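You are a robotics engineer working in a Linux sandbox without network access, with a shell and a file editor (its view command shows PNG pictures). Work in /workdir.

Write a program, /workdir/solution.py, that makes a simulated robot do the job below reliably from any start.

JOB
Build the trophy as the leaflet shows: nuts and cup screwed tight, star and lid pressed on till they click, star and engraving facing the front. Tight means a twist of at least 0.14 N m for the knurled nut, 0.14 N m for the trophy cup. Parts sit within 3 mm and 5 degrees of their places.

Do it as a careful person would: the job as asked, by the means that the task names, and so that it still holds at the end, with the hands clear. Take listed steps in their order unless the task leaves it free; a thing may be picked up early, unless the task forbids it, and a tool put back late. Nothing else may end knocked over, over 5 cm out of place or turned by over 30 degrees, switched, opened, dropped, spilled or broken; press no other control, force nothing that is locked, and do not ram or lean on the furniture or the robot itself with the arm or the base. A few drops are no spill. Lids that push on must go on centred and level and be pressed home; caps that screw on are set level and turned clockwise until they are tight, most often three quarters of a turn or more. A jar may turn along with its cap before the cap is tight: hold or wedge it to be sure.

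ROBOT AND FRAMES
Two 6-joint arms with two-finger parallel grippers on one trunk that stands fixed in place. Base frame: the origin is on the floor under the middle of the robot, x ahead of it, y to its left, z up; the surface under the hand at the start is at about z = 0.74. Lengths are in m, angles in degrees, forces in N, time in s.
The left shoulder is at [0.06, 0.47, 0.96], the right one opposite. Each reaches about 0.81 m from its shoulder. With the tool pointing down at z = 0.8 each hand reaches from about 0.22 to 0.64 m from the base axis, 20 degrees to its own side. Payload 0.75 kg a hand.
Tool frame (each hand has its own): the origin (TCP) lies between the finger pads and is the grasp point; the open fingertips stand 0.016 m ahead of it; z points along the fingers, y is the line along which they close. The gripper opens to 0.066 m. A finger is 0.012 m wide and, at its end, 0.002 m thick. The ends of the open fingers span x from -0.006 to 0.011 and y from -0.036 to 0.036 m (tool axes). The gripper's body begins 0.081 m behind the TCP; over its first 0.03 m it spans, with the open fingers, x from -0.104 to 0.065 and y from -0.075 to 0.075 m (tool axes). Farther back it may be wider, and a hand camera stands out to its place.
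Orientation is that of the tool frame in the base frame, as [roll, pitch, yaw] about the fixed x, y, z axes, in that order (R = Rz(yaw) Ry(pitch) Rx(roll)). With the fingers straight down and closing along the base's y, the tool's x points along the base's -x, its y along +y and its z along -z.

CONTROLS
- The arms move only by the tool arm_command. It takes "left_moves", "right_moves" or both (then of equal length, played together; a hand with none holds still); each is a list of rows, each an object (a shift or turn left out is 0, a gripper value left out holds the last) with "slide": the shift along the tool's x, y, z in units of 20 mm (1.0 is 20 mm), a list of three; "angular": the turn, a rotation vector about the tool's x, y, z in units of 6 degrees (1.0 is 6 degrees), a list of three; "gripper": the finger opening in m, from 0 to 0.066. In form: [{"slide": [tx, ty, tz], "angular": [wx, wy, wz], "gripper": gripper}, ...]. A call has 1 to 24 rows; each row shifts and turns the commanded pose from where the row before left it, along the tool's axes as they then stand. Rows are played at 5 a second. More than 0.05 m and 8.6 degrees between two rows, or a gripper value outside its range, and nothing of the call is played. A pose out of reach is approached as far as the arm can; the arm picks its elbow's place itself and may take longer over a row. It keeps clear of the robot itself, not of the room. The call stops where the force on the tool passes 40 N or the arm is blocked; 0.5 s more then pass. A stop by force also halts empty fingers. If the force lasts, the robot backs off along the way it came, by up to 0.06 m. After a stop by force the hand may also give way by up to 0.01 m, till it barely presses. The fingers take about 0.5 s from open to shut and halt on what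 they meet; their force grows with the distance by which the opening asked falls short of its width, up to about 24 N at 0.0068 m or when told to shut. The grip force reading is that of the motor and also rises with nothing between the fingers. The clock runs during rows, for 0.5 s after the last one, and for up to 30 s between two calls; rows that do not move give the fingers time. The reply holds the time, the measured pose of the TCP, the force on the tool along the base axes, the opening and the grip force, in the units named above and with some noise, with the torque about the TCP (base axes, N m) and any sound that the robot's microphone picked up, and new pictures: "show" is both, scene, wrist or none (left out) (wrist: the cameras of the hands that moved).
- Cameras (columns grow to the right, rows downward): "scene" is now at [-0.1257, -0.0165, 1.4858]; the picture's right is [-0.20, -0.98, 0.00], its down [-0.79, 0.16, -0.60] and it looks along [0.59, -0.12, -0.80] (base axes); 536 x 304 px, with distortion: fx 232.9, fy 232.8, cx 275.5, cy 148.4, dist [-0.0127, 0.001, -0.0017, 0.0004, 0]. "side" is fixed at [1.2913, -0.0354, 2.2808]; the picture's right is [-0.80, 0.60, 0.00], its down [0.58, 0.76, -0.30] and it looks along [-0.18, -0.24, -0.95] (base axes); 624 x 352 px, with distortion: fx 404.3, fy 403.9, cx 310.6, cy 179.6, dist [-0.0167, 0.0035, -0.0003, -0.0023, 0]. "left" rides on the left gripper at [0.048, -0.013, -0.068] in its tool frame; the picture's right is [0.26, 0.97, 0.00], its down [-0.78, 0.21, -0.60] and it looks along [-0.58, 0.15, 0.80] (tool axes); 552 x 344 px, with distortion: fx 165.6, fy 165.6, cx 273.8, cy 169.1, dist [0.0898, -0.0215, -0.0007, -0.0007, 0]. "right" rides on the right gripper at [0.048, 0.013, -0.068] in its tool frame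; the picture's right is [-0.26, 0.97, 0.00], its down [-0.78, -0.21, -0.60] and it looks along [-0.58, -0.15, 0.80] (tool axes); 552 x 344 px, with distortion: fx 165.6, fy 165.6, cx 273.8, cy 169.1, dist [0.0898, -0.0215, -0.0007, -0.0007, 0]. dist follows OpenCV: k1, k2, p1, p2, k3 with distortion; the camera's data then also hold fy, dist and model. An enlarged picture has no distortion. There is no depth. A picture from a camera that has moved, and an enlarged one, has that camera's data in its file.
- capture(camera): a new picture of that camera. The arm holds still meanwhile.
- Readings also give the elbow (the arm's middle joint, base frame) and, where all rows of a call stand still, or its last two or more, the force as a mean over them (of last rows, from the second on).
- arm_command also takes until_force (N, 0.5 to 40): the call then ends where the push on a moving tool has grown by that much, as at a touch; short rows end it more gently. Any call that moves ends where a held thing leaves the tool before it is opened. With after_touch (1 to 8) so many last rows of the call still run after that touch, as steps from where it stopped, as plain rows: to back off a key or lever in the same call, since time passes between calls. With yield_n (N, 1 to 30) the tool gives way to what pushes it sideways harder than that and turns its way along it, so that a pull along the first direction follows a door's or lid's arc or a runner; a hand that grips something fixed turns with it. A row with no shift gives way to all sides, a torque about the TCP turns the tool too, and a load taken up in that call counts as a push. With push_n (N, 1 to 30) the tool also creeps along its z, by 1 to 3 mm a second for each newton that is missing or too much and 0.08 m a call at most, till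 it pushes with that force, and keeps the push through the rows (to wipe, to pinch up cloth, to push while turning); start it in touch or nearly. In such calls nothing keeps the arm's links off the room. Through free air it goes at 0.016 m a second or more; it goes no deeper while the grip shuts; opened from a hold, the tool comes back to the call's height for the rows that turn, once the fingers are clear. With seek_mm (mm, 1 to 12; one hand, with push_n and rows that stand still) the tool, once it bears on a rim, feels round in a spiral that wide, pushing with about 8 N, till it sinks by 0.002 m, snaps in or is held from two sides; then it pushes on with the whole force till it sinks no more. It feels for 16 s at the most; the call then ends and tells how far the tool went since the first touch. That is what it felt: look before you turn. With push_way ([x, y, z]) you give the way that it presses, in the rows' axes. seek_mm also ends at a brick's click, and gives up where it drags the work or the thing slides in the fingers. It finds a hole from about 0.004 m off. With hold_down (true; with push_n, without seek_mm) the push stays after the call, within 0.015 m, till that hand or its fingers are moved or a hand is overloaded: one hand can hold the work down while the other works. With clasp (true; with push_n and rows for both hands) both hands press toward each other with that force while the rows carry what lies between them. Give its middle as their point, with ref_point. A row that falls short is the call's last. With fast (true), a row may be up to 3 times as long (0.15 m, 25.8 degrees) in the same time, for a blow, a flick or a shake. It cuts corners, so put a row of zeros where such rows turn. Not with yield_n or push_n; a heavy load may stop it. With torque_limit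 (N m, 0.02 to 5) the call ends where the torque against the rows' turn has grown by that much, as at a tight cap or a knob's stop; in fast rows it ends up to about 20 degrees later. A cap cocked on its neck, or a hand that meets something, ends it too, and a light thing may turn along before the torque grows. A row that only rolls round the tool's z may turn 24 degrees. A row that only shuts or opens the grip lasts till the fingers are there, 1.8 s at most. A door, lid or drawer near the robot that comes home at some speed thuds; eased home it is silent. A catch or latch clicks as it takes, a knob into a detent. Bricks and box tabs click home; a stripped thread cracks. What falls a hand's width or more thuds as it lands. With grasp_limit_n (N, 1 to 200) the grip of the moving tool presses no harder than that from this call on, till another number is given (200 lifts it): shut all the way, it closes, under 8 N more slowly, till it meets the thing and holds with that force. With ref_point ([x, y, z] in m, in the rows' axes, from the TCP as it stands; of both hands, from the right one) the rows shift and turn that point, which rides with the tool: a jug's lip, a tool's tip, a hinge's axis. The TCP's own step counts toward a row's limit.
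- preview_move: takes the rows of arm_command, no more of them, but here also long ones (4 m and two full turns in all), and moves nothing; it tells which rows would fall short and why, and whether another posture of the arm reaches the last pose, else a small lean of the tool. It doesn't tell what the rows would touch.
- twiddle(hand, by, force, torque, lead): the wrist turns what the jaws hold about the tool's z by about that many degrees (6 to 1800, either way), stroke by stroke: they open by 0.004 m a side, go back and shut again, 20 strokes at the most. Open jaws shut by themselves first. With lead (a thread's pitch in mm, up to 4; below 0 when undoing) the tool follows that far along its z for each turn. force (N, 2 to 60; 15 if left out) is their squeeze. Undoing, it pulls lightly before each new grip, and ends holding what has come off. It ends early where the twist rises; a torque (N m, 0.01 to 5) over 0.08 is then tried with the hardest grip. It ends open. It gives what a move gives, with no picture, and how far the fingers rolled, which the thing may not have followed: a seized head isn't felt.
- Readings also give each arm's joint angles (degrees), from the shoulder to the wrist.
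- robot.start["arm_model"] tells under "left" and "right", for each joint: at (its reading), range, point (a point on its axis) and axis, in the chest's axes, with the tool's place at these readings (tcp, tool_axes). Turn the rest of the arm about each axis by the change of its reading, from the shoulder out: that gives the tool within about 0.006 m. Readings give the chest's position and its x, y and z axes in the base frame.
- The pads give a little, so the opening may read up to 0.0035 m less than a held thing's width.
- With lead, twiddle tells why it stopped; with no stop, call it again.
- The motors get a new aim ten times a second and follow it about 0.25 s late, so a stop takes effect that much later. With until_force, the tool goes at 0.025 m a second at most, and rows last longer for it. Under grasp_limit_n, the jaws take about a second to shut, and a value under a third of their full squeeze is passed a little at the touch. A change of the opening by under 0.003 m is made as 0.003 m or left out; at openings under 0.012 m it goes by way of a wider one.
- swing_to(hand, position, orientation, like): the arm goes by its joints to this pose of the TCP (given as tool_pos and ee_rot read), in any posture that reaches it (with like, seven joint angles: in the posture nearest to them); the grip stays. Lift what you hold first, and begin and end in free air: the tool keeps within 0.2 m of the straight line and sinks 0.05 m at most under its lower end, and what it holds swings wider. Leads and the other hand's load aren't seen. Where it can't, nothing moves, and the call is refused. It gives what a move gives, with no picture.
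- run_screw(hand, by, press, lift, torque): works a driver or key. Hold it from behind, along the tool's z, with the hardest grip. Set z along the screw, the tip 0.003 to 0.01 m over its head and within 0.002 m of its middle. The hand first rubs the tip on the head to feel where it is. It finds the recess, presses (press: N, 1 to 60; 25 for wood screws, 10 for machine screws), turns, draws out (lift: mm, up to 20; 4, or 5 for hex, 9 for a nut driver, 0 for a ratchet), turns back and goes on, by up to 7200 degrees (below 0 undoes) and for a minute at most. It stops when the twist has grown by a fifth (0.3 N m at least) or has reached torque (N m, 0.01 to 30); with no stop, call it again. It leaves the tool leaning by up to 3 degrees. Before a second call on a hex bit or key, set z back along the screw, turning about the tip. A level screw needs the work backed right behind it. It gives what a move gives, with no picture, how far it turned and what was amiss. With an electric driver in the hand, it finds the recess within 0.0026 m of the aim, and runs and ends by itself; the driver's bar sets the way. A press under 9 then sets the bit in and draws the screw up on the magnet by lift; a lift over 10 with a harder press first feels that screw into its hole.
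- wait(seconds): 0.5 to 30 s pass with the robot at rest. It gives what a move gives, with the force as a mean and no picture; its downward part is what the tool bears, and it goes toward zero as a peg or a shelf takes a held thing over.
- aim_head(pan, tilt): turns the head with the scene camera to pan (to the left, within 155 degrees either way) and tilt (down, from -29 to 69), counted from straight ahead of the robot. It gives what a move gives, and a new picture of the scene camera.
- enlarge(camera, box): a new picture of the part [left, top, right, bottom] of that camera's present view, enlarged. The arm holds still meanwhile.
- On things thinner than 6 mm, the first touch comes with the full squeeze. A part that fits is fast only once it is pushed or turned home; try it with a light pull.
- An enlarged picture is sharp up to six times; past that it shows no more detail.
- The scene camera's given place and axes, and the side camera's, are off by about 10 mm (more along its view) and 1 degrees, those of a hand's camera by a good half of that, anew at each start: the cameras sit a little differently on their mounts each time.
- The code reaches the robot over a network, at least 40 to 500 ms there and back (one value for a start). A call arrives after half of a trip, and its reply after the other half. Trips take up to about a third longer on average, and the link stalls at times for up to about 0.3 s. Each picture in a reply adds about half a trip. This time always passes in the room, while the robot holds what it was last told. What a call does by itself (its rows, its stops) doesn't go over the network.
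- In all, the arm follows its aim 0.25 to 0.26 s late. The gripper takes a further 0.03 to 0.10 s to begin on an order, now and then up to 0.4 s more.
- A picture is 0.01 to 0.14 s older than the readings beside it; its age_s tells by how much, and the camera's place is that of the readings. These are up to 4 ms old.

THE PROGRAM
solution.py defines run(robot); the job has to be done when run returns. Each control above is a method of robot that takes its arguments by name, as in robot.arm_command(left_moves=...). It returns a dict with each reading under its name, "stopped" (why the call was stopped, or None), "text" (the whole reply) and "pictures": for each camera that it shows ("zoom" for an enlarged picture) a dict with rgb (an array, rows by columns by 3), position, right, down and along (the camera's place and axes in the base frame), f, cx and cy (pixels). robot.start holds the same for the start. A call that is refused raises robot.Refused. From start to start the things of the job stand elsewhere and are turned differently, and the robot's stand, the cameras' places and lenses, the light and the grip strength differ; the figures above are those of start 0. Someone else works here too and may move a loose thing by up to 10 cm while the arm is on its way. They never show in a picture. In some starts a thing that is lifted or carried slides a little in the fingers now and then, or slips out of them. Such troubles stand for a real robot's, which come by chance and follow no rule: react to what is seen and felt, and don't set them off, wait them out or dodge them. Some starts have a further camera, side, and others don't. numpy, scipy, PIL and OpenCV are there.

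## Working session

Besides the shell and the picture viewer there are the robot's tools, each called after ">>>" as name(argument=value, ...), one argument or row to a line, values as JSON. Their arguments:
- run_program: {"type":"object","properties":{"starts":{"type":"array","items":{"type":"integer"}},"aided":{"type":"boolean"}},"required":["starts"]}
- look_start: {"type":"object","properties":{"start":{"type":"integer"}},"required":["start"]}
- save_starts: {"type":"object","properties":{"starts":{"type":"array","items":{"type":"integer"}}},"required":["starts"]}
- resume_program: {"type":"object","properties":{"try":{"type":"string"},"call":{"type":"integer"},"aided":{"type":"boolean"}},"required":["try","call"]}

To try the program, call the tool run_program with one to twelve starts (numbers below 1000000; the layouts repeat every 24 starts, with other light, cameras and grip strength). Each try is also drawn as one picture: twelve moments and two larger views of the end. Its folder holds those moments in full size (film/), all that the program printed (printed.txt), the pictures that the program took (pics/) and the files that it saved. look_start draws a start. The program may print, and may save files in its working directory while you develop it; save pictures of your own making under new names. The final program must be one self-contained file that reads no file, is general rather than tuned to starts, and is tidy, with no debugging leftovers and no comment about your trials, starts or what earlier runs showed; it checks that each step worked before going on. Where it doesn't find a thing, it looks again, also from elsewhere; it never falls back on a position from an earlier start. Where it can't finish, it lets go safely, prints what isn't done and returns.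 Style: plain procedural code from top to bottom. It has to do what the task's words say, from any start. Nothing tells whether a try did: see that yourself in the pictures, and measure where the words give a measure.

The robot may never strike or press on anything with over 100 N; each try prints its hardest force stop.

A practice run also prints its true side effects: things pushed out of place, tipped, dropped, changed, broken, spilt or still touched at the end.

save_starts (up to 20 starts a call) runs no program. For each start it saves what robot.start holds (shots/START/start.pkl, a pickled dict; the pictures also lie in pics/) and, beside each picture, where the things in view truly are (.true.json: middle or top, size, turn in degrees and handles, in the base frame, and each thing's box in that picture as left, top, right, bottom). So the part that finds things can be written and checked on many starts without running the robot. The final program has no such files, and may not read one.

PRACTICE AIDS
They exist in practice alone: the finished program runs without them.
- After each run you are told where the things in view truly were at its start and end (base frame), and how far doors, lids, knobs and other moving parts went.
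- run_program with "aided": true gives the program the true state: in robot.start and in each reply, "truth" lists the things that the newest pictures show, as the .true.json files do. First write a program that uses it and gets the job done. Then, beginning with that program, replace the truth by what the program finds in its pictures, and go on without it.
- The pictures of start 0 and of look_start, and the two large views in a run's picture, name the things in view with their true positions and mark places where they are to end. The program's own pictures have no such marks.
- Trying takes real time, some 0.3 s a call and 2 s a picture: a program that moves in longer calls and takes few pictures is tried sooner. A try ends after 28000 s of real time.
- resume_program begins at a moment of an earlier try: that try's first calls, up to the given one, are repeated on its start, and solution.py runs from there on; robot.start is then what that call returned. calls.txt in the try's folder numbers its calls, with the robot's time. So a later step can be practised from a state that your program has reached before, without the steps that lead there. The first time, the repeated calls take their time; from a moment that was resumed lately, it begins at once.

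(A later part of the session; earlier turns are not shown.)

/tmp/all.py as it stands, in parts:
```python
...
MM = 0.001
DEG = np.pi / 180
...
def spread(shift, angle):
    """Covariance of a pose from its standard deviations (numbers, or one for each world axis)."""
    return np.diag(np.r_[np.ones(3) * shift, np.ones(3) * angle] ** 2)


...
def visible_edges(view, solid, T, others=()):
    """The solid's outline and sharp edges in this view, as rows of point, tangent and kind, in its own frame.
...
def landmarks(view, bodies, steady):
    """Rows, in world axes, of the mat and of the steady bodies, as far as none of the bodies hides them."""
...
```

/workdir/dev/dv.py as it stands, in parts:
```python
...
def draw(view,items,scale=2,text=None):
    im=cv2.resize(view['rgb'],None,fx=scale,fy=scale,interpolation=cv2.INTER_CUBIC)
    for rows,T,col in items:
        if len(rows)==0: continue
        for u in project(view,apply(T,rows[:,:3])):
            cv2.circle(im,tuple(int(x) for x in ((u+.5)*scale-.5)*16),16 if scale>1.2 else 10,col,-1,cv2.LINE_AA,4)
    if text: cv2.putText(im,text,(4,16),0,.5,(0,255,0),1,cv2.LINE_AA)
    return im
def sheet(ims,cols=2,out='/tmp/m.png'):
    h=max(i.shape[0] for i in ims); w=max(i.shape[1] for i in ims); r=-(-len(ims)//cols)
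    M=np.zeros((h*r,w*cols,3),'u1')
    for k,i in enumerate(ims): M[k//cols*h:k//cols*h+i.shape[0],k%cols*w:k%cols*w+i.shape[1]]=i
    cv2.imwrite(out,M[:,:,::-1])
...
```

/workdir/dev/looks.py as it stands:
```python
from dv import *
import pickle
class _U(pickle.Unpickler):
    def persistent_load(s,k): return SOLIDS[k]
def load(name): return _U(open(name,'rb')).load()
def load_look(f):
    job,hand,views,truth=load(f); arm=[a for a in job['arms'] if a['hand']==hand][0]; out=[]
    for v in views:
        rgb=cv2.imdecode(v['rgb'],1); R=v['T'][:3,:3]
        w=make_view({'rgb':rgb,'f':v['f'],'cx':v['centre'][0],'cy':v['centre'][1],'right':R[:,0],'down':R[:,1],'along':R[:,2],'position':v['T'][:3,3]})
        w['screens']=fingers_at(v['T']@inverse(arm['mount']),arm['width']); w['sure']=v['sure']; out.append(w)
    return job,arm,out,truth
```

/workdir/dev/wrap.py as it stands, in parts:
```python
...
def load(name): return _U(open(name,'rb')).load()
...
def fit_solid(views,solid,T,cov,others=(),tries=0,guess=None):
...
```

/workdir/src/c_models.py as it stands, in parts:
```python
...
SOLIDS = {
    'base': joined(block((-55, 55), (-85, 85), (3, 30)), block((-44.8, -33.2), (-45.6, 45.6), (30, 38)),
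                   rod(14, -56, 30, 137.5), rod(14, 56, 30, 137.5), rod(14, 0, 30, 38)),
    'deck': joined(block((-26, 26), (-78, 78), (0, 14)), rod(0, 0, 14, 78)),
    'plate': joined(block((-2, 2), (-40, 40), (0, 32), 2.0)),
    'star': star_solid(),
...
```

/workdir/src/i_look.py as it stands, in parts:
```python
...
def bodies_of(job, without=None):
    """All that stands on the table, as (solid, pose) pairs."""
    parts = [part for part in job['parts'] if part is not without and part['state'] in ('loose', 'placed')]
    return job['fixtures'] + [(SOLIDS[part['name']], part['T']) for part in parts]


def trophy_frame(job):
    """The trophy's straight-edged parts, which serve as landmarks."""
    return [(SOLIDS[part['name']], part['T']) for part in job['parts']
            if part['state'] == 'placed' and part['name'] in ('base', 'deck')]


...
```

```bash
cd /workdir; sed -i "s|^def say(\*a): .*|LOG=open('log.txt','a')\ndef say(*a): print('%4d %5.0f %5.0f'%(DEV['n'],DEV['clock'],time.time()-DEV['t0']),*a,flush=True,file=LOG)|" dev/wrap.py; grep -E "VARIANT|twist|base_from_head|height_on_place calls|STOPPED|plan_stroke|screw|SOUND" runs/027_start9/printed.txt | sed -e 's/calls [0-9]* t[0-9]* //' -e 's/ w \[.*//' -e 's/(known.*TRUE//' -e 's/  */ /g' | cut -c1-130 | head -90
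```

```text
 422 839 1373 fit base_from_head base sh0.87 n387 su0 moved [ 1.2 0.1 -0. -0. -0. 0.1] at [-145. -2.3 -0.4] tilt 0.0 t0.1
 422 839 1373 base_from_head base [-145. -2.3] yaw -0.5 []
 422 839 1374 plan_stroke == stroke left az-10 ln50 q[-49,41,52,37,50,-57] 70 cost 6.6
 425 851 1384 height_on_place cup 6.52 at [ 0.6 0.7 6.5 -0. 0. -0. ] TRUE [([0.573, 0.032, 0.971], -115.0, 0)]
 429 857 1392 fit base_from_head base sh0.90 n387 su0 moved [ 1.3 0. -0. -0. 0. 0.1] at [-145. -2.4 -0.3] tilt 0.0 t0.1
 429 857 1392 base_from_head base [-145. -2.4] yaw -0.5 [([0.56, 0.032, 0.821], -90.0, 0)]
 430 857 1393 height_on_place cup 7.43 at [-0.9 0.8 7.4 0. -0. 0. ] TRUE [([0.573, 0.032, 0.971], -115.0, 0)]
 430 857 1393 == VARIANT 60 3
 434 864 1418 twist True 60 moved [ 0.5 -0.7 -0.2 0.1 0.1 -59.8] width 51.6
 436 867 1425 fit base_from_head base sh0.90 n389 su0 moved [-0. -0.1 -0.1 -0. 0. 0. ] at [-145. -2.5 -0.4] tilt 0.0 t0.1
 436 867 1425 base_from_head base [-145. -2.5] yaw -0.5 [([0.56, 0.032, 0.821], -91.0, 0)]
 437 867 1426 height_on_place cup 7.34 at [-0.5 1.3 7.3 0. -0. 0. ] TRUE [([0.573, 0.032, 0.971], -175.0, 0)]
 440 874 1449 twist True 60 moved [ 0.3 -1. 0.1 -0.3 -0.7 -59.7] width 51.6
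 442 876 1457 fit base_from_head base sh0.89 n389 su0 moved [ 0. -0.1 -0.1 -0. 0. 0. ] at [-144.9 -2.5 -0.4] tilt 0.0 t0.1
 442 876 1457 base_from_head base [-144.9 -2.5] yaw -0.5 [([0.56, 0.032, 0.821], -91.0, 0)]
 443 876 1458 height_on_place cup 7.04 at [-0. 1.5 7. 0. -0. -0. ] TRUE [([0.573, 0.032, 0.971], 125.0, 0)]
 445 882 1479 twist True 60 moved [ -0.3 -1.4 0.2 -0.1 -0.6 -59.5] width 51.6
 447 885 1487 fit base_from_head base sh0.90 n389 su0 moved [-0. -0. -0.1 -0. 0. 0. ] at [-145. -2.5 -0.4] tilt 0.0 t0.1
 447 885 1487 base_from_head base [-145. -2.5] yaw -0.5 [([0.56, 0.032, 0.821], -90.0, 0)]
 448 885 1488 height_on_place cup 6.97 at [-0.1 1.9 7. 0. -0. -0.1] TRUE [([0.573, 0.032, 0.971], 65.0, 0)]
 450 890 1513 twist True 60 moved [ 0.5 -1.5 0.2 -0.2 -0.4 -59.6] width 51.6
 452 893 1521 fit base_from_head base sh0.90 n389 su0 moved [-0. -0. -0. -0. 0. 0.] at [-145. -2.4 -0.3] tilt 0.0 t0.1
 452 893 1521 base_from_head base [-145. -2.4] yaw -0.5 [([0.56, 0.032, 0.821], -90.0, 0)]
 453 893 1522 height_on_place cup 6.81 at [-0.1 2.1 6.8 0. 0. -0.2] TRUE [([0.573, 0.032, 0.971], 6.0, 0)]
 453 893 1522 == VARIANT 70 3
 456 899 1545 twist True 70 moved [ 0.6 -1.5 0.5 0. -0.5 -69.9] width 51.6
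 458 902 1552 fit base_from_head base sh0.90 n389 su0 moved [-0. 0. -0.1 -0. 0. 0. ] at [-145. -2.4 -0.4] tilt 0.0 t0.1
 458 902 1552 base_from_head base [-145. -2.4] yaw -0.5 [([0.56, 0.032, 0.821], -90.0, 0)]
 459 902 1554 height_on_place cup 6.78 at [-0. 2. 6.8 0. 0. -0.2] TRUE [([0.573, 0.032, 0.97], -64.0, 0)]
 461 908 1576 twist True 70 moved [ 0.2 -2. 0.1 -0.2 -0.6 -69.4] width 52.8
 463 911 1585 fit base_from_head base sh0.90 n389 su0 moved [-0.1 0. -0. -0. 0. 0. ] at [-145. -2.4 -0.4] tilt 0.0 t0.1
 463 911 1585 base_from_head base [-145. -2.4] yaw -0.5 [([0.56, 0.033, 0.821], -90.0, 0)]
 464 911 1586 height_on_place cup 6.37 at [ 0.1 2.3 6.4 0. 0. -0.3] TRUE [([0.573, 0.032, 0.97], -133.0, 0)]
 466 917 1610 twist True 70 moved [ -0.2 -2.1 0.2 -0.1 -0.5 -69.7] width 53.1
 468 920 1617 fit base_from_head base sh0.90 n389 su0 moved [-0. 0.1 -0. -0. 0. 0. ] at [-145. -2.4 -0.4] tilt 0.0 t0.1
 468 920 1617 base_from_head base [-145. -2.4] yaw -0.5 [([0.56, 0.033, 0.821], -90.0, 0)]
 469 920 1619 height_on_place cup 6.2 at [ 0. 2.4 6.2 0. 0. -0.3] TRUE [([0.573, 0.032, 0.97], 157.0, 0)]
 469 920 1619 == VARIANT 60 6
 471 926 1640 twist True 60 moved [ 0.7 -2. 0.2 -0.3 -0.3 -59.7] width 51.9
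 473 928 1649 fit base_from_head base sh0.89 n389 su0 moved [-0.1 0.1 -0. -0. 0. 0. ] at [-145. -2.3 -0.4] tilt 0.0 t0.1
 473 928 1649 base_from_head base [-145. -2.3] yaw -0.5 [([0.56, 0.033, 0.821], -90.0, 0)]
 474 928 1650 height_on_place cup 6.24 at [-1. 2.3 6.2 0. -0. -0.3] TRUE [([0.573, 0.032, 0.97], 97.0, 0)]
 476 933 1669 twist True 60 moved [ 1.4 -1.1 -0. -0.2 -0.4 -59.6] width 51.9
 478 936 1678 fit base_from_head base sh0.91 n388 su0 moved [-1. 0.2 -0.1 -0. -0. 0. ] at [-146. -2.2 -0.4] tilt 0.0 t0.1
 478 936 1678 base_from_head base [-146. -2.2] yaw -0.5 [([0.56, 0.033, 0.821], -90.0, 0)]
 479 936 1679 height_on_place cup 5.79 at [-0.5 2.2 5.8 0. -0. -0.2] TRUE [([0.573, 0.032, 0.97], 37.0, 0)]
 482 942 1703 twist True 60 moved [ 1. -1.2 0.2 -0.2 -0.5 -59.9] width 51.9
 484 945 1709 fit base_from_head base sh0.90 n389 su0 moved [-0.1 0.1 -0.1 -0. 0. 0.1] at [-145. -2.3 -0.4] tilt 0.0 t0.1
 484 945 1709 base_from_head base [-145. -2.3] yaw -0.5 [([0.56, 0.033, 0.821], -90.0, 0)]
 485 945 1710 height_on_place cup 5.75 at [-0. 2.4 5.8 0. -0. -0.3] TRUE [([0.573, 0.032, 0.969], -24.0, 0)]
 485 945 1710 == VARIANT 60 0
 487 951 1734 twist True 60 moved [ 0.2 -1.8 0.2 -0.1 -0.2 -59.8] width 51.6
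 489 954 1741 fit base_from_head base sh0.89 n389 su0 moved [-0.1 0.1 -0. -0. 0. 0. ] at [-145. -2.3 -0.4] tilt 0.0 t0.1
 489 954 1741 base_from_head base [-145. -2.3] yaw -0.5 [([0.56, 0.033, 0.821], -90.0, 0)]
 490 954 1743 height_on_place cup 5.76 at [ 0. 2.4 5.8 0. -0. -0.3] TRUE [([0.573, 0.032, 0.969], -84.0, 0)]
 492 959 1767 twist True 60 moved [ -0.1 -1.9 0.1 0.2 -0.4 -60.2] width 51.6
 494 962 1775 fit base_from_head base sh0.90 n389 su0 moved [-0.1 0.1 -0.1 -0. 0. 0. ] at [-145. -2.3 -0.4] tilt 0.0 t0.1
 494 962 1775 base_from_head base [-145. -2.3] yaw -0.5 [([0.56, 0.033, 0.821], -90.0, 0)]
 495 962 1776 height_on_place cup 5.4 at [ 0. 2.4 5.4 0. -0. -0.4] TRUE [([0.573, 0.032, 0.969], -143.0, 0)]
 497 968 1797 twist True 60 moved [ 0.4 -2.1 0.2 0.1 -0.3 -60.2] width 51.6
 499 970 1806 fit base_from_head base sh0.90 n389 su0 moved [-0.1 0.1 -0.1 0. 0. 0. ] at [-145.1 -2.3 -0.4] tilt 0.0 t0.1
 499 970 1806 base_from_head base [-145.1 -2.3] yaw -0.5 [([0.56, 0.033, 0.821], -90.0, 0)]
 500 970 1807 height_on_place cup 5.32 at [ 0. 2.3 5.3 0. -0. -0.4] TRUE [([0.573, 0.032, 0.969], 156.0, 0)]
 502 974 1813 plan_stroke == stroke left az-10 ln49 q[-49,41,53,38,50,-58] 70 cost 6.1
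 504 977 1818 height_on_place cup 4.89 at [ 0. 1.9 4.9 0. -0. -0.4] TRUE [([0.573, 0.032, 0.969], 156.0, 0)]
 510 988 1854 twist True 70 moved [ 0.1 -1.8 0.3 -0.1 -0.3 -69.6] width 51.6
 513 996 1886 twist True 70 moved [ 0.4 -1.3 0.1 0.1 -0.4 -69.5] width 52.8
 516 1005 1912 twist True 70 moved [ 0.1 -1.8 0.1 -0.3 -0.2 -69.8] width 53.1
 519 1013 1928 twist True 70 moved [ -0.1 -1.9 0.3 -0.3 -0.3 -69.7] width 51.9
 522 1020 1949 twist True 70 moved [ 0.1 -1.7 -0.1 -0.1 -0.5 -69.7] width 52.5
 524 1023 1956 fit base_from_head base sh0.90 n389 su0 moved [-0.1 0.2 -0.1 -0. 0. 0. ] at [-145.1 -2.2 -0.4] tilt 0.0 t0.1
 524 1023 1956 base_from_head base [-145.1 -2.2] yaw -0.5 [([0.56, 0.033, 0.821], -90.0, 0)]
 525 1023 1958 height_on_place cup 4.11 at [ 0.1 2.1 4.1 -0. 0. -0.4] TRUE [([0.573, 0.032, 0.968], 169.0, 0)]
 527 1029 1977 twist True 70 moved [ 0.1 -1.8 0.2 -0.2 -0.4 -69.1] width 53.1
 530 1036 2009 twist True 70 moved [ -0.5 -2.3 0.4 0.1 -0.7 -69.4] width 52.2
 533 1044 2039 twist True 70 moved [ 0.2 -1.9 -0.1 0. -0.5 -69.8] width 52.2
 536 1052 2068 twist True 70 moved [ -0.1 -2. 0.3 -0.2 -0.3 -69.6] width 53.1
 539 1060 2100 twist True 70 moved [ -0.4 -2.4 0.1 -0.3 -0.4 -69.5] width 52.5
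 541 1063 2108 fit base_from_head base sh0.89 n389 su0 moved [-0.3 0.3 -0. 0. 0. 0. ] at [-145.2 -2.1 -0.3] tilt 0.0 t0.1
 541 1063 2108 base_from_head base [-145.2 -2.1] yaw -0.5 [([0.56, 0.033, 0.821], -90.0, 0)]
 542 1063 2109 height_on_place cup 3.36 at [-0.1 2.5 3.4 -0. 0. -0.5] TRUE [([0.573, 0.033, 0.967], -179.0, 0)]
 544 1068 2134 twist True 70 moved [ 0.7 -2. 0. -0.2 -0.3 -69.4] width 51.9
 547 1076 2186 twist True 70 moved [ 0.4 -2.1 0.1 -0.3 -0.5 -69.8] width 53.1
 550 1084 2221 twist True 70 moved [ 0.1 -2.1 0.3 -0.2 -0.5 -69.7] width 52.8
 553 1092 2256 twist True 70 moved [ 0.3 -2.3 -0.2 -0.2 -0.3 -69.5] width 51.9
 557 1102 2300 twist True 70 moved [ 0.5 -2.1 0.2 -0.3 -0.4 -69.6] width 53.1
 559 1104 2308 fit base_from_head base sh0.89 n388 su0 moved [-0.3 0.5 -0. -0. 0. 0.1] at [-145.2 -2. -0.4] tilt 0.0 t0.1
 559 1104 2308 base_from_head base [-145.2 -2. ] yaw -0.4 [([0.56, 0.033, 0.821], -90.0, 0)]
 560 1104 2310 height_on_place cup 2.39 at [-0.1 2.7 2.4 -0. 0. -0.5] TRUE [([0.572, 0.033, 0.966], -167.0, 0)]
 562 1111 2338 twist True 70 moved [ 0.2 -2.4 -0. -0.1 -0.4 -69.5] width 52.8
```

```bash
cd /workdir; grep -E "VARIANT|twist|base_from_head calls|height_on_place calls|STOPPED|plan_stroke|screw|SOUND" runs/027_start9/printed.txt | sed -e 's/calls [0-9]* t[0-9]* //' -e 's/(known.*TRUE//' -e 's/  */ /g' | cut -c1-150 | awk '$1>=574' ; awk '/== lid/,0' runs/027_start9/printed.txt | grep -vE "steer|settle" | sed -e 's/  */ /g' | cut -c1-150 | head -64
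```

```text
 575 1143 2502 twist True 70 moved [ 0.1 -2.2 0.5 -0.2 -0.5 -69.7] width 51.6 w [-16.5 5.6 0.6 0.04 -0.29 0.25]
 577 1146 2519 base_from_head base [-145.3 -1.9] yaw -0.4 [([0.56, 0.033, 0.821], -90.0, 0)]
 578 1146 2521 height_on_place cup 1.52 at [-0.2 2.7 1.5 0. -0. -0.6] TRUE [([0.572, 0.033, 0.965], -155.0, 0)]
 580 1153 2578 twist True 70 moved [ 0.4 -1.9 -0.2 -0.2 -0.8 -70. ] width 52.8 w [-21.2 9.2 -0.5 -0.22 -0.38 0.25]
 583 1160 2645 twist True 70 moved [ 0.5 -0.1 0.1 -0.3 0.3 -69.4] width 53.1 w [-23.2 11.9 0.5 0.05 -0.25 0.48]
 586 1166 2678 STOPPED stopped in row 3 (left hand): the torque grew by the amount asked; the commanded pose is now the measured one
 587 1167 2685 twist False 70 moved [ 0.2 0.1 0.1 -0.1 0.1 -2.4] width 53.1 w [-13.8 16.5 -5.6 0.08 -0.24 0.07]
 592 1174 2727 STOPPED stopped in row 3 (left hand): the torque grew by the amount asked; the commanded pose is now the measured one
 593 1175 2734 twist False 70 moved [ 0.1 1.2 0. -0.3 0.1 -2.6] width 53.1 w [ 5.7 -11.1 2.1 0.47 -0.06 0.7 ]
 595 1177 2748 base_from_head base [-145. -0.8] yaw 0.9 [([0.56, 0.034, 0.821], -89.0, 0)]
 596 1177 2750 height_on_place cup 0.94 at [-0.5 2.1 0.9 -0. -0. -0.6] TRUE [([0.573, 0.034, 0.965], 77.0, 0)]
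 598 1182 2758 screw -> True
 609 1206 2823 base_from_head base [-145.1 -0.8] yaw 1.0 [([0.56, 0.034, 0.821], -89.0, 0)]
 663 1273 3025 SOUND heard snap
 667 1278 3037 height_on_place lid 0.17 at [ 0.6 -0.2 0.2 -0. 0. -0. ] TRUE [([0.573, 0.034, 1.011], -143.0, 0)]
 598 1182 2759 plan_move calls 0 t1 == lid right 3.1 h28 az2 ln64 q[25,54,82,-128,29,143] -> az70 ln64 q[35,46,45,54,42,-60] 
 600 1189 2778 travel calls 2 t19 left True left [ 0.1 1.7 0.6 -0. 0. 0. ]
 602 1196 2796 travel calls 2 t19 right True left [-2.1 1.7 1.7 0.1 -0.2 0.3]
 603 1196 2798 reg sh0.93 n56 su2 corr [ 1. -0.1 -0.1 0.1 -0. 0. ] sd [0.14 0.13 0.11] tries 100 t0.0
 603 1196 2798 fit locate lid sh0.94 n208 su0 moved [ 0.5 0.1 0.1 0.1 -0.2 -0.8] at [ -19.2 -286.7 0.1] tilt 0.1 t0.0
 603 1196 2798 fit locate lid sh0.94 n208 su0 moved [ 0. -0. 0. -0. -0. -0.] at [ -19.2 -286.7 0. ] tilt 0.0 t0.0
 603 1196 2798 has_room calls 0 t0 -> True
 603 1196 2798 approach calls 5 t39 -> True
 604 1199 2803 glide calls 1 t5 left [-2. 2. 0.5 0.1 0.1 0.2]
 606 1202 2811 glide calls 1 t5 left [-1. -0. -0.6 0.1 0.1 0.1]
 607 1204 2816 set_grip calls 1 t5 0.0 -> 14.5
 607 1204 2816 take_hold calls 4 t18 -> True
 608 1206 2822 glide calls 1 t7 left [-0.8 -0.1 -1. 0.2 0.3 -0. ]
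 608 1206 2822 pick calls 10 t63 -> True
 609 1206 2823 fit base_from_head base sh0.89 n388 su0 moved [-0.1 -0. -0.1 -0. 0. 0.1] at [-145.1 -0.8 -0.4] tilt 0.0 t0.0
 609 1206 2823 base_from_head calls 1 t1 base [-145.1 -0.8] yaw 1.0 (known [-145. -0.8] 0.9) TRUE [([0.56, 0.034, 0.821], -89.0, 0)]
 611 1215 2834 travel calls 2 t10 right True left [-1.7 1.3 7.7 0.5 -0.5 0.2]
 613 1215 2837 reg sh1.00 n1 su0 corr [ 0. 0. 0. 0. -0. -0.] sd [0.55 0.53 0.5 ] tries 100 t0.0
 613 1215 2837 reg sh1.00 n1 su0 corr [ 0. 0. 0. 0. -0. 0.] sd [2.43 2.4 2.32] tries 353 t0.0
 613 1215 2837 fit measure_held lid sh0.84 n168 su1 moved [-0. -0.2 -0.8 -0.8 0.1 -0. ] at [-134. 2.5 264.9] tilt 0.5 t0.0
 613 1215 2837 fit measure_held lid sh0.85 n167 su0 moved [-0. -0.1 -0.8 -0.8 0. -0.1] at [-134. 2.6 264.9] tilt 0.5 t0.1
 613 1215 2837 fit measure_held lid sh0.79 n169 su1 moved [-0. -0. -0.5 -0.1 0. 0. ] at [-134. 2.9 265.1] tilt 0.7 t0.0
 613 1215 2837 fit aim_at cup sh0.97 n220 su1 moved [-0.7 -1. 0.2 0.1 -0.1 -0. ] at [-132. 0.3 179.7] tilt 0.1 t0.0
 613 1215 2837 has_room calls 0 t0 -> True
 650 1259 2996 enter calls 37 t159 False at [ 1.3 -1.2 3.8 0.7 -0.4 -0.3]
 651 1261 2999 glide calls 1 t3 left [ 0.1 -1. -1.4 -0. 0.3 -0.3]
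 653 1261 3001 reg sh1.00 n4 su0 corr [ 0. 0. 0. 0. -0. -0.] sd [0.54 0.53 0.49] tries 100 t0.0
 653 1261 3001 reg sh1.00 n4 su0 corr [ 0. 0. 0. 0. -0. 0.] sd [2.43 2.4 2.31] tries 353 t0.0
 653 1261 3002 fit measure_held lid sh0.81 n168 su0 moved [-0. 0.1 -0.1 -0.4 0.5 -0. ] at [-133.3 -0.9 256.8] tilt 0.8 t0.0
 653 1261 3002 fit measure_held lid sh0.81 n167 su0 moved [-0. 0.2 -0.1 -0.4 0.5 -0.2] at [-133.3 -0.9 256.8] tilt 0.8 t0.1
 653 1261 3002 fit measure_held lid sh0.78 n169 su0 moved [-0. 0.1 -0.1 -0.1 0.1 0. ] at [-133.1 -0.8 256.8] tilt 0.3 t0.0
 653 1261 3002 fit aim_at cup sh0.91 n235 su0 moved [ 0. 0.2 -0.1 -0.1 0. 0. ] at [-132. 0.4 179.6] tilt 0.1 t0.1
 653 1261 3002 has_room calls 0 t0 -> True
 662 1272 3021 enter calls 9 t20 True at [ 0.3 -0.4 1.4 0.1 -0.3 -0.3]
 662 1272 3021 thread_on calls 53 t198 -> True
 663 1273 3025 TEXT heard: snap
 663 1273 3025 SOUND heard snap
 663 1273 3025 bear_down calls 1 t4 F8 at [ 0.2 -0.5 -0.4 0.2 0.2 -0.6] w [ 9.1 5.2 14. -0.04 -0.03 0.08]
 663 1273 3025 press calls 1 t4 -> True
 665 1276 3033 set_grip calls 1 t4 28.5 -> 28.4
 666 1278 3035 glide calls 1 t3 left [-0.6 -0.1 -0.5 -0.1 -0. -0.1]
 667 1278 3037 reg sh1.00 n4 su0 corr [-0. -0. -0.1 -0. 0. -0. ] sd [0.55 0.53 0.49] tries 100 t0.0
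 667 1278 3037 reg sh1.00 n4 su0 corr [-0. -0. -0. -0. 0. -0.] sd [2.43 2.4 2.32] tries 353 t0.0
 667 1278 3037 fit height_on_place lid sh0.91 n182 su0 moved [ 0.5 -0.3 0.2 0.2 -0.1 -0. ] at [-131.5 0.2 240.1] tilt 0.2 t0.0
 667 1278 3037 height_on_place calls 1 t1 lid 0.17 at [ 0.6 -0.2 0.2 -0. 0. -0. ] TRUE [([0.573, 0.034, 1.011], -143.0, 0)]
 667 1278 3037 judge calls 1 t1 lid felt True done True
 667 1278 3037 carry_out calls 69 t278 -> True
 667 1278 3037 build calls 69 t278 -> True
Traceback (most recent call last):
 File "solution.py", line 2141, in run
 try: body(robot)
 ~~~~^^^^^^^
 File "solution.py", line 2187, in run
 if robot.start['clock']>1: return cup_test(robot)
 ~~~~~~~~^^^^^^^
 File "solution.py", line 2172, in cup_test
 part=min([p for p in job['parts'] if p['name']=='nut'],key=lambda p:np.linalg.norm((p['T']-goal_pose(goal))[:3,3]))
 File "solution.py", line 2172, in <lambda>
 part=min([p for p in job['parts'] if p['name']=='nut'],key=lambda p:np.linalg.norm((p['T']-goal_pose(goal))[:3,3]))
 ~~~~~~^~~~~~~~~~~~~~~~
TypeError: unsupported operand type(s) for -: 'NoneType' and 'float'
 667 1278 3037 end
```

```bash
cd /workdir; grep -E "reg |fit height" runs/027_start9/printed.txt | sed -e 's/  */ /g' | cut -c1-130 | awk '$1<=460 || ($1>=559&&$1<=578)' | head -30; cat > /tmp/v.py <<'E'
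from looks import *
ims=[]
for n in (425,430,560,578):
    job,arm,views,truth=load_look('/workdir/runs/027_start9/look_%04d.pkl'%n); part=[p for p in job['parts'] if p['name']=='cup'][0]; v=views[0]
    others=bodies_of(job,part); f=fit_solid(views,SOLIDS['cup'],part['T'],spread([1.5*MM,1.5*MM,2.5*MM],.7*DEG),others,500)
    ims.append(draw(v,[(visible_edges(v,SOLIDS['cup'],f['T'],others),f['T'],(0,255,0)),(landmarks(v,bodies_of(job),trophy_frame(job)),np.eye(4),(0,255,255))],1,'%d %.2f'%(n,f['share'])))
sheet(ims)
E
cd dev; python3 /tmp/v.py 2>&1 | tail -3 || PYTHONPATH=. python3 /tmp/v.py; PYTHONPATH=. python3 /tmp/v.py
```

```text
 421 839 1371 reg sh0.70 n895 su8 corr [-8.4 -0.3 27.2 0.2 -0.9 -0.1] sd [0.1 0.05 0.11] tries 3000 t0.3
 425 851 1384 reg sh0.95 n114 su1 corr [ 0.3 -0.2 -0. 0. -0. 0. ] sd [0.3 0.36 0.31] tries 100 t0.1
 425 851 1384 fit height_on_place cup sh0.93 n213 su0 moved [ 0.5 0.6 0.2 0. -0.1 -0. ] at [-131.6 -2.2 186.1] tilt 0.1 t0.1
 430 857 1393 reg sh0.94 n132 su4 corr [ 0.7 0.2 0.7 -0. 0.2 -0. ] sd [0.19 0.39 0.23] tries 100 t0.1
 430 857 1393 fit height_on_place cup sh0.91 n238 su2 moved [-0.9 0.2 0.9 0. 1. 0.1] at [-131.8 -2. 187. ] tilt 1.0 t0.1
 437 867 1426 reg sh0.93 n133 su1 corr [ 0.1 0.4 0.2 -0. -0. -0. ] sd [0.19 0.41 0.23] tries 100 t0.1
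 437 867 1426 fit height_on_place cup sh0.89 n237 su2 moved [ 0.9 0.5 -0.1 -0.1 0.8 0. ] at [-131.4 -1.6 186.9] tilt 0.8 t0.1
 443 876 1458 reg sh0.93 n132 su0 corr [ 0.1 0.3 0.1 -0. 0. -0. ] sd [0.19 0.41 0.23] tries 100 t0.1
 443 876 1458 fit height_on_place cup sh0.90 n238 su1 moved [ 0.7 0.3 -0.3 -0. 0.4 -0.1] at [-130.9 -1.3 186.6] tilt 0.4 t0.2
 448 885 1488 reg sh0.92 n132 su0 corr [ 0. 0.3 -0.1 -0. 0. -0. ] sd [0.19 0.4 0.23] tries 100 t0.1
 448 885 1488 fit height_on_place cup sh0.90 n238 su0 moved [ 0.2 0.3 -0.1 -0.1 0.4 -0.1] at [-130.9 -1. 186.5] tilt 0.4 t0.1
 453 893 1522 reg sh0.92 n133 su1 corr [ 0.4 0.2 0.3 0. 0. -0. ] sd [0.19 0.4 0.24] tries 100 t0.1
 453 893 1522 fit height_on_place cup sh0.89 n237 su0 moved [ 0.2 0.3 -0.2 -0.1 0.4 -0.1] at [-130.9 -0.7 186.4] tilt 0.4 t0.1
 459 902 1554 reg sh0.92 n134 su0 corr [-0.2 0.1 -0.2 -0. 0. 0. ] sd [0.19 0.39 0.24] tries 100 t0.1
 459 902 1554 fit height_on_place cup sh0.91 n238 su0 moved [ 0.1 0. -0. -0.2 0.1 -0. ] at [-130.9 -0.8 186.3] tilt 0.2 t0.1
 560 1104 2309 reg sh0.89 n143 su0 corr [ 0.3 -0.1 0. -0. 0. -0. ] sd [0.2 0.38 0.23] tries 100 t0.1
 560 1104 2310 fit height_on_place cup sh0.90 n238 su1 moved [ 0.3 0.3 -1. -0.2 0.5 -0. ] at [-131. -0.1 181.9] tilt 0.5 t0.1
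 578 1146 2521 reg sh0.90 n138 su0 corr [0. 0.1 0. 0. 0. 0. ] sd [0.2 0.36 0.24] tries 100 t0.1
 578 1146 2521 fit height_on_place cup sh0.91 n238 su1 moved [ 0.2 0.1 -0.9 -0.2 0.5 -0.1] at [-131. -0.2 181.1] tilt 0.6 t0.1
  File "/tmp/v.py", line 1, in <module>
    from looks import *
ModuleNotFoundError: No module named 'looks'Traceback (most recent call last):
  File "/tmp/v.py", line 1, in <module>
    from looks import *
  File "/workdir/dev/looks.py", line 1, in <module>
    from dv import *
  File "/workdir/dev/dv.py", line 3, in <module>
    for _f in sorted(glob.glob('/workdir/src/*.py')): exec(compile(open(_f).read(),_f,'exec'))
                                                      ~~~~^^^^^^^^^^^^^^^^^^^^^^^^^^^^^^^^^^^^
  File "/workdir/src/a_head.py", line 9, in <module>
    import cv2
ModuleNotFoundError: No module named 'cv2'
```

View /tmp/m.png

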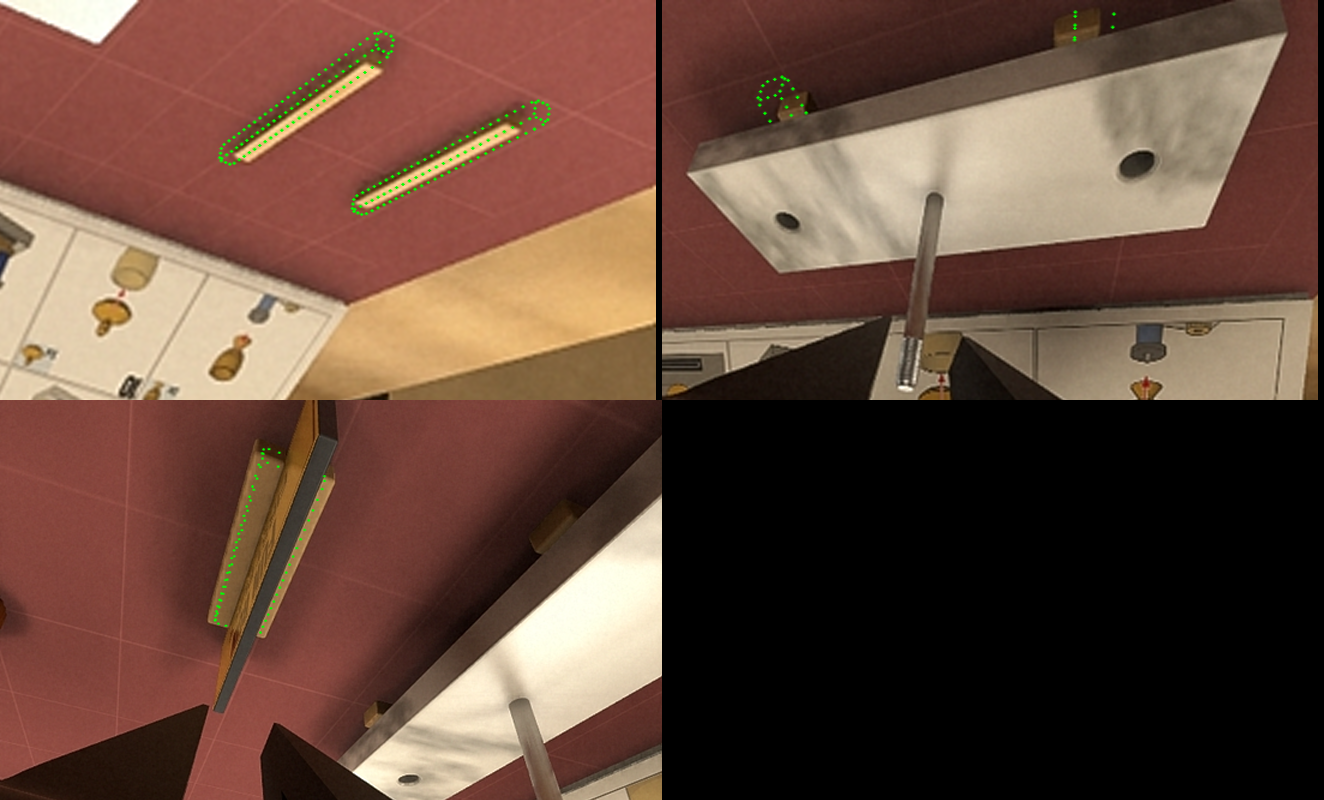

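```bash
cd /workdir/dev; cat > /workdir/py <<'E'
#!/bin/bash
PYTHONPATH=$PYTHONPATH:/workdir/dev exec python3 "$@"
E
chmod +x /workdir/py; /workdir/py /tmp/v.py
```

```text
(no output)
```

View /tmp/m.png

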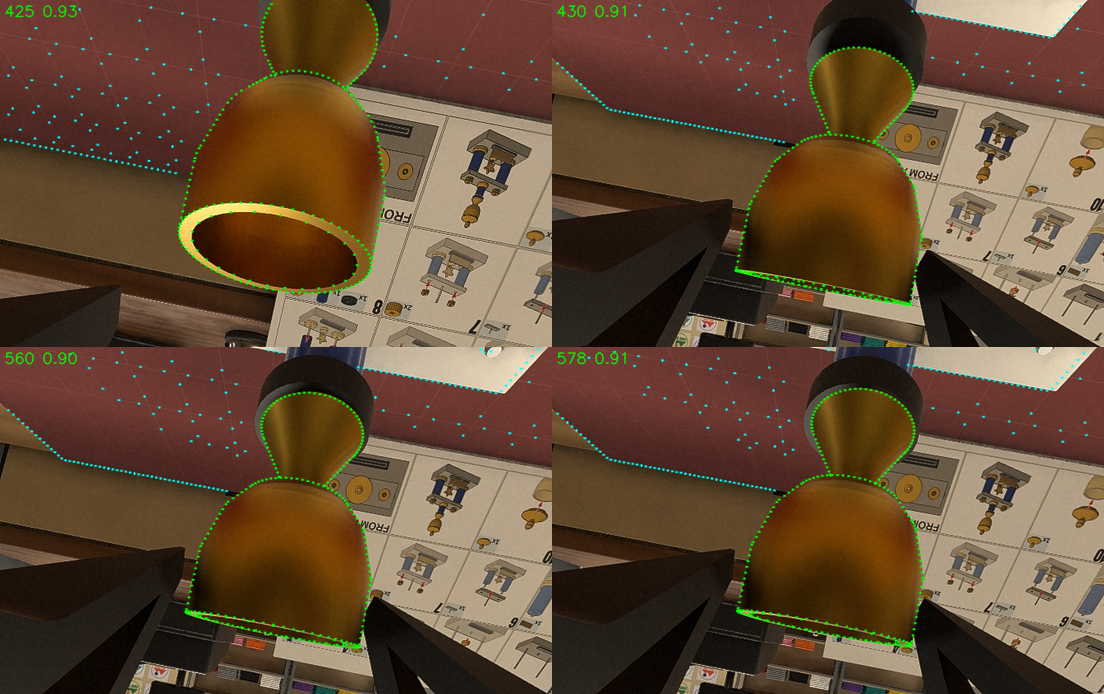

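```bash
cd /workdir; ./py - <<'E'
import pickle,numpy as np
np.set_printoptions(precision=2,suppress=True,linewidth=200)
for run,rng in (('026_start9',range(243,250)),('027_start9',list(range(542,548))+list(range(581,596)))):
    L=pickle.load(open(f'runs/{run}/calls.pkl','rb')); prev=None
    for n,name,kw,r in L:
        if n in rng and 'clock' in r:
            rows=kw.get('left_moves') or kw.get('right_moves') or []; h='left' if 'left_moves' in kw or kw.get('hand')=='left' else 'right'
            print(n,name,len(rows),'grips',sum('slide' not in x for x in rows),'dt %.2f'%(r['clock']-prev),np.array(r.get(h+'_tool_pos',[0]))*1000,np.array(r.get(h+'_ee_rot',[0])),np.array(r.get(h+'_ft_force',[0])),r.get(h+'_grip_width'),r.get(h+'_finger_force'))
        prev=r.get('clock',prev)
E
```

```text
244 arm_command 18 grips 2 dt 5.60 [575.1 -30.7 907.3] [177.9  50.6 -92.1] [-28.9 -15.   -0.6] 0.0345 0.1
246 arm_command 18 grips 2 dt 5.50 [574.7 -30.8 907.3] [178.1  51.1 -91.7] [-21.4 -10.   -0.8] 0.0345 0.0
248 arm_command 18 grips 2 dt 5.50 [574.3 -30.3 904.5] [177.4  50.8 -92.6] [-28.5 -15.4  -0.5] 0.0336 0.1
249 arm_command 18 grips 2 dt 5.30 [572.9 -31.2 901.6] [177.   50.4 -92.6] [-28.5 -14.5  -0.3] 0.0339 0.1
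543 arm_command 1 grips 1 dt 2.10 [565.4  34.9 997. ] [-174.6   49.5  176.6] [ 6.1 -8.3  7.2] 0.0522 19.3
544 arm_command 12 grips 0 dt 3.10 [ 572.6   41.7 1001.5] [-175.7   51.5  107.1] [-17.9   7.4  -0.7] 0.0519 19.2
545 arm_command 9 grips 1 dt 2.60 [565.   35.2 995.8] [-174.7   49.6  176. ] [-15.2  18.8  -3.4] 0.0641 0.0
546 arm_command 1 grips 1 dt 1.80 [565.2  35.1 995.9] [-174.7   49.7  176. ] [-8.6 11.2  0.5] 0.0531 19.7
547 arm_command 12 grips 0 dt 3.70 [ 572.5   41.9 1000.5] [-175.9   51.9  106. ] [-18.3   6.7   0.9] 0.0531 20.1
581 arm_command 9 grips 1 dt 2.70 [564.2  35.4 994. ] [-174.5   49.2  175.9] [-12.1  15.4  -2. ] 0.0638 0.0
582 arm_command 1 grips 1 dt 1.70 [564.6  35.4 994.1] [-174.4   49.2  176.3] [-2.1  1.2  3.5] 0.0531 20.4
583 arm_command 12 grips 0 dt 3.20 [572.4  44.5 998.7] [-174.7   50.8  107.4] [-23.2  11.9   0.5] 0.0531 19.8
584 arm_command 9 grips 1 dt 2.80 [565.3  34.4 995.2] [-174.6   49.5  175.5] [-14.7  19.1  -4.4] 0.0638 0.0
585 arm_command 1 grips 1 dt 1.60 [565.6  35.1 995.3] [-174.7   49.4  175.8] [-18.3  22.   -0.2] 0.0531 20.6
586 arm_command 12 grips 0 dt 1.20 [566.   35.7 995.6] [-174.4   49.6  173.6] [-12.8  17.1  -2.5] 0.0534 21.1
587 swing_to 0 grips 0 dt 0.90 [565.8  35.6 995.6] [-174.5   49.4  173.6] [-13.8  16.5  -5.6] 0.0531 20.5
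588 arm_command 6 grips 1 dt 2.00 [567.2  34.9 992.3] [-174.6   49.2  175.9] [-14.7  19.5  -4. ] 0.0641 0.0
589 arm_command 2 grips 0 dt 1.10 [565.9  34.4 994.8] [-175.1   50.2  176.5] [-4.3  7.1 -0.7] 0.0641 0.0
590 arm_command 2 grips 0 dt 1.20 [565.1  34.5 994.5] [-175.4   50.2  176.3] [-2.8  4.2 -0.9] 0.0641 0.0
591 arm_command 1 grips 1 dt 1.60 [565.3  35.2 994.5] [-175.5   50.1  176.4] [-10.1  14.    0.5] 0.0531 20.3
592 arm_command 13 grips 0 dt 1.20 [565.5  37.  994.8] [-174.9   50.   173.8] [-14.1  17.3  -1.7] 0.0534 25.1
593 swing_to 0 grips 0 dt 1.00 [565.4  36.8 994.8] [-174.9   50.1  174.3] [  5.7 -11.1   2.1] 0.0531 24.1
594 arm_command 6 grips 1 dt 2.10 [564.8  35.9 993. ] [-175.    49.4  175.5] [-15.1  18.1  -3. ] 0.0641 0.0
```

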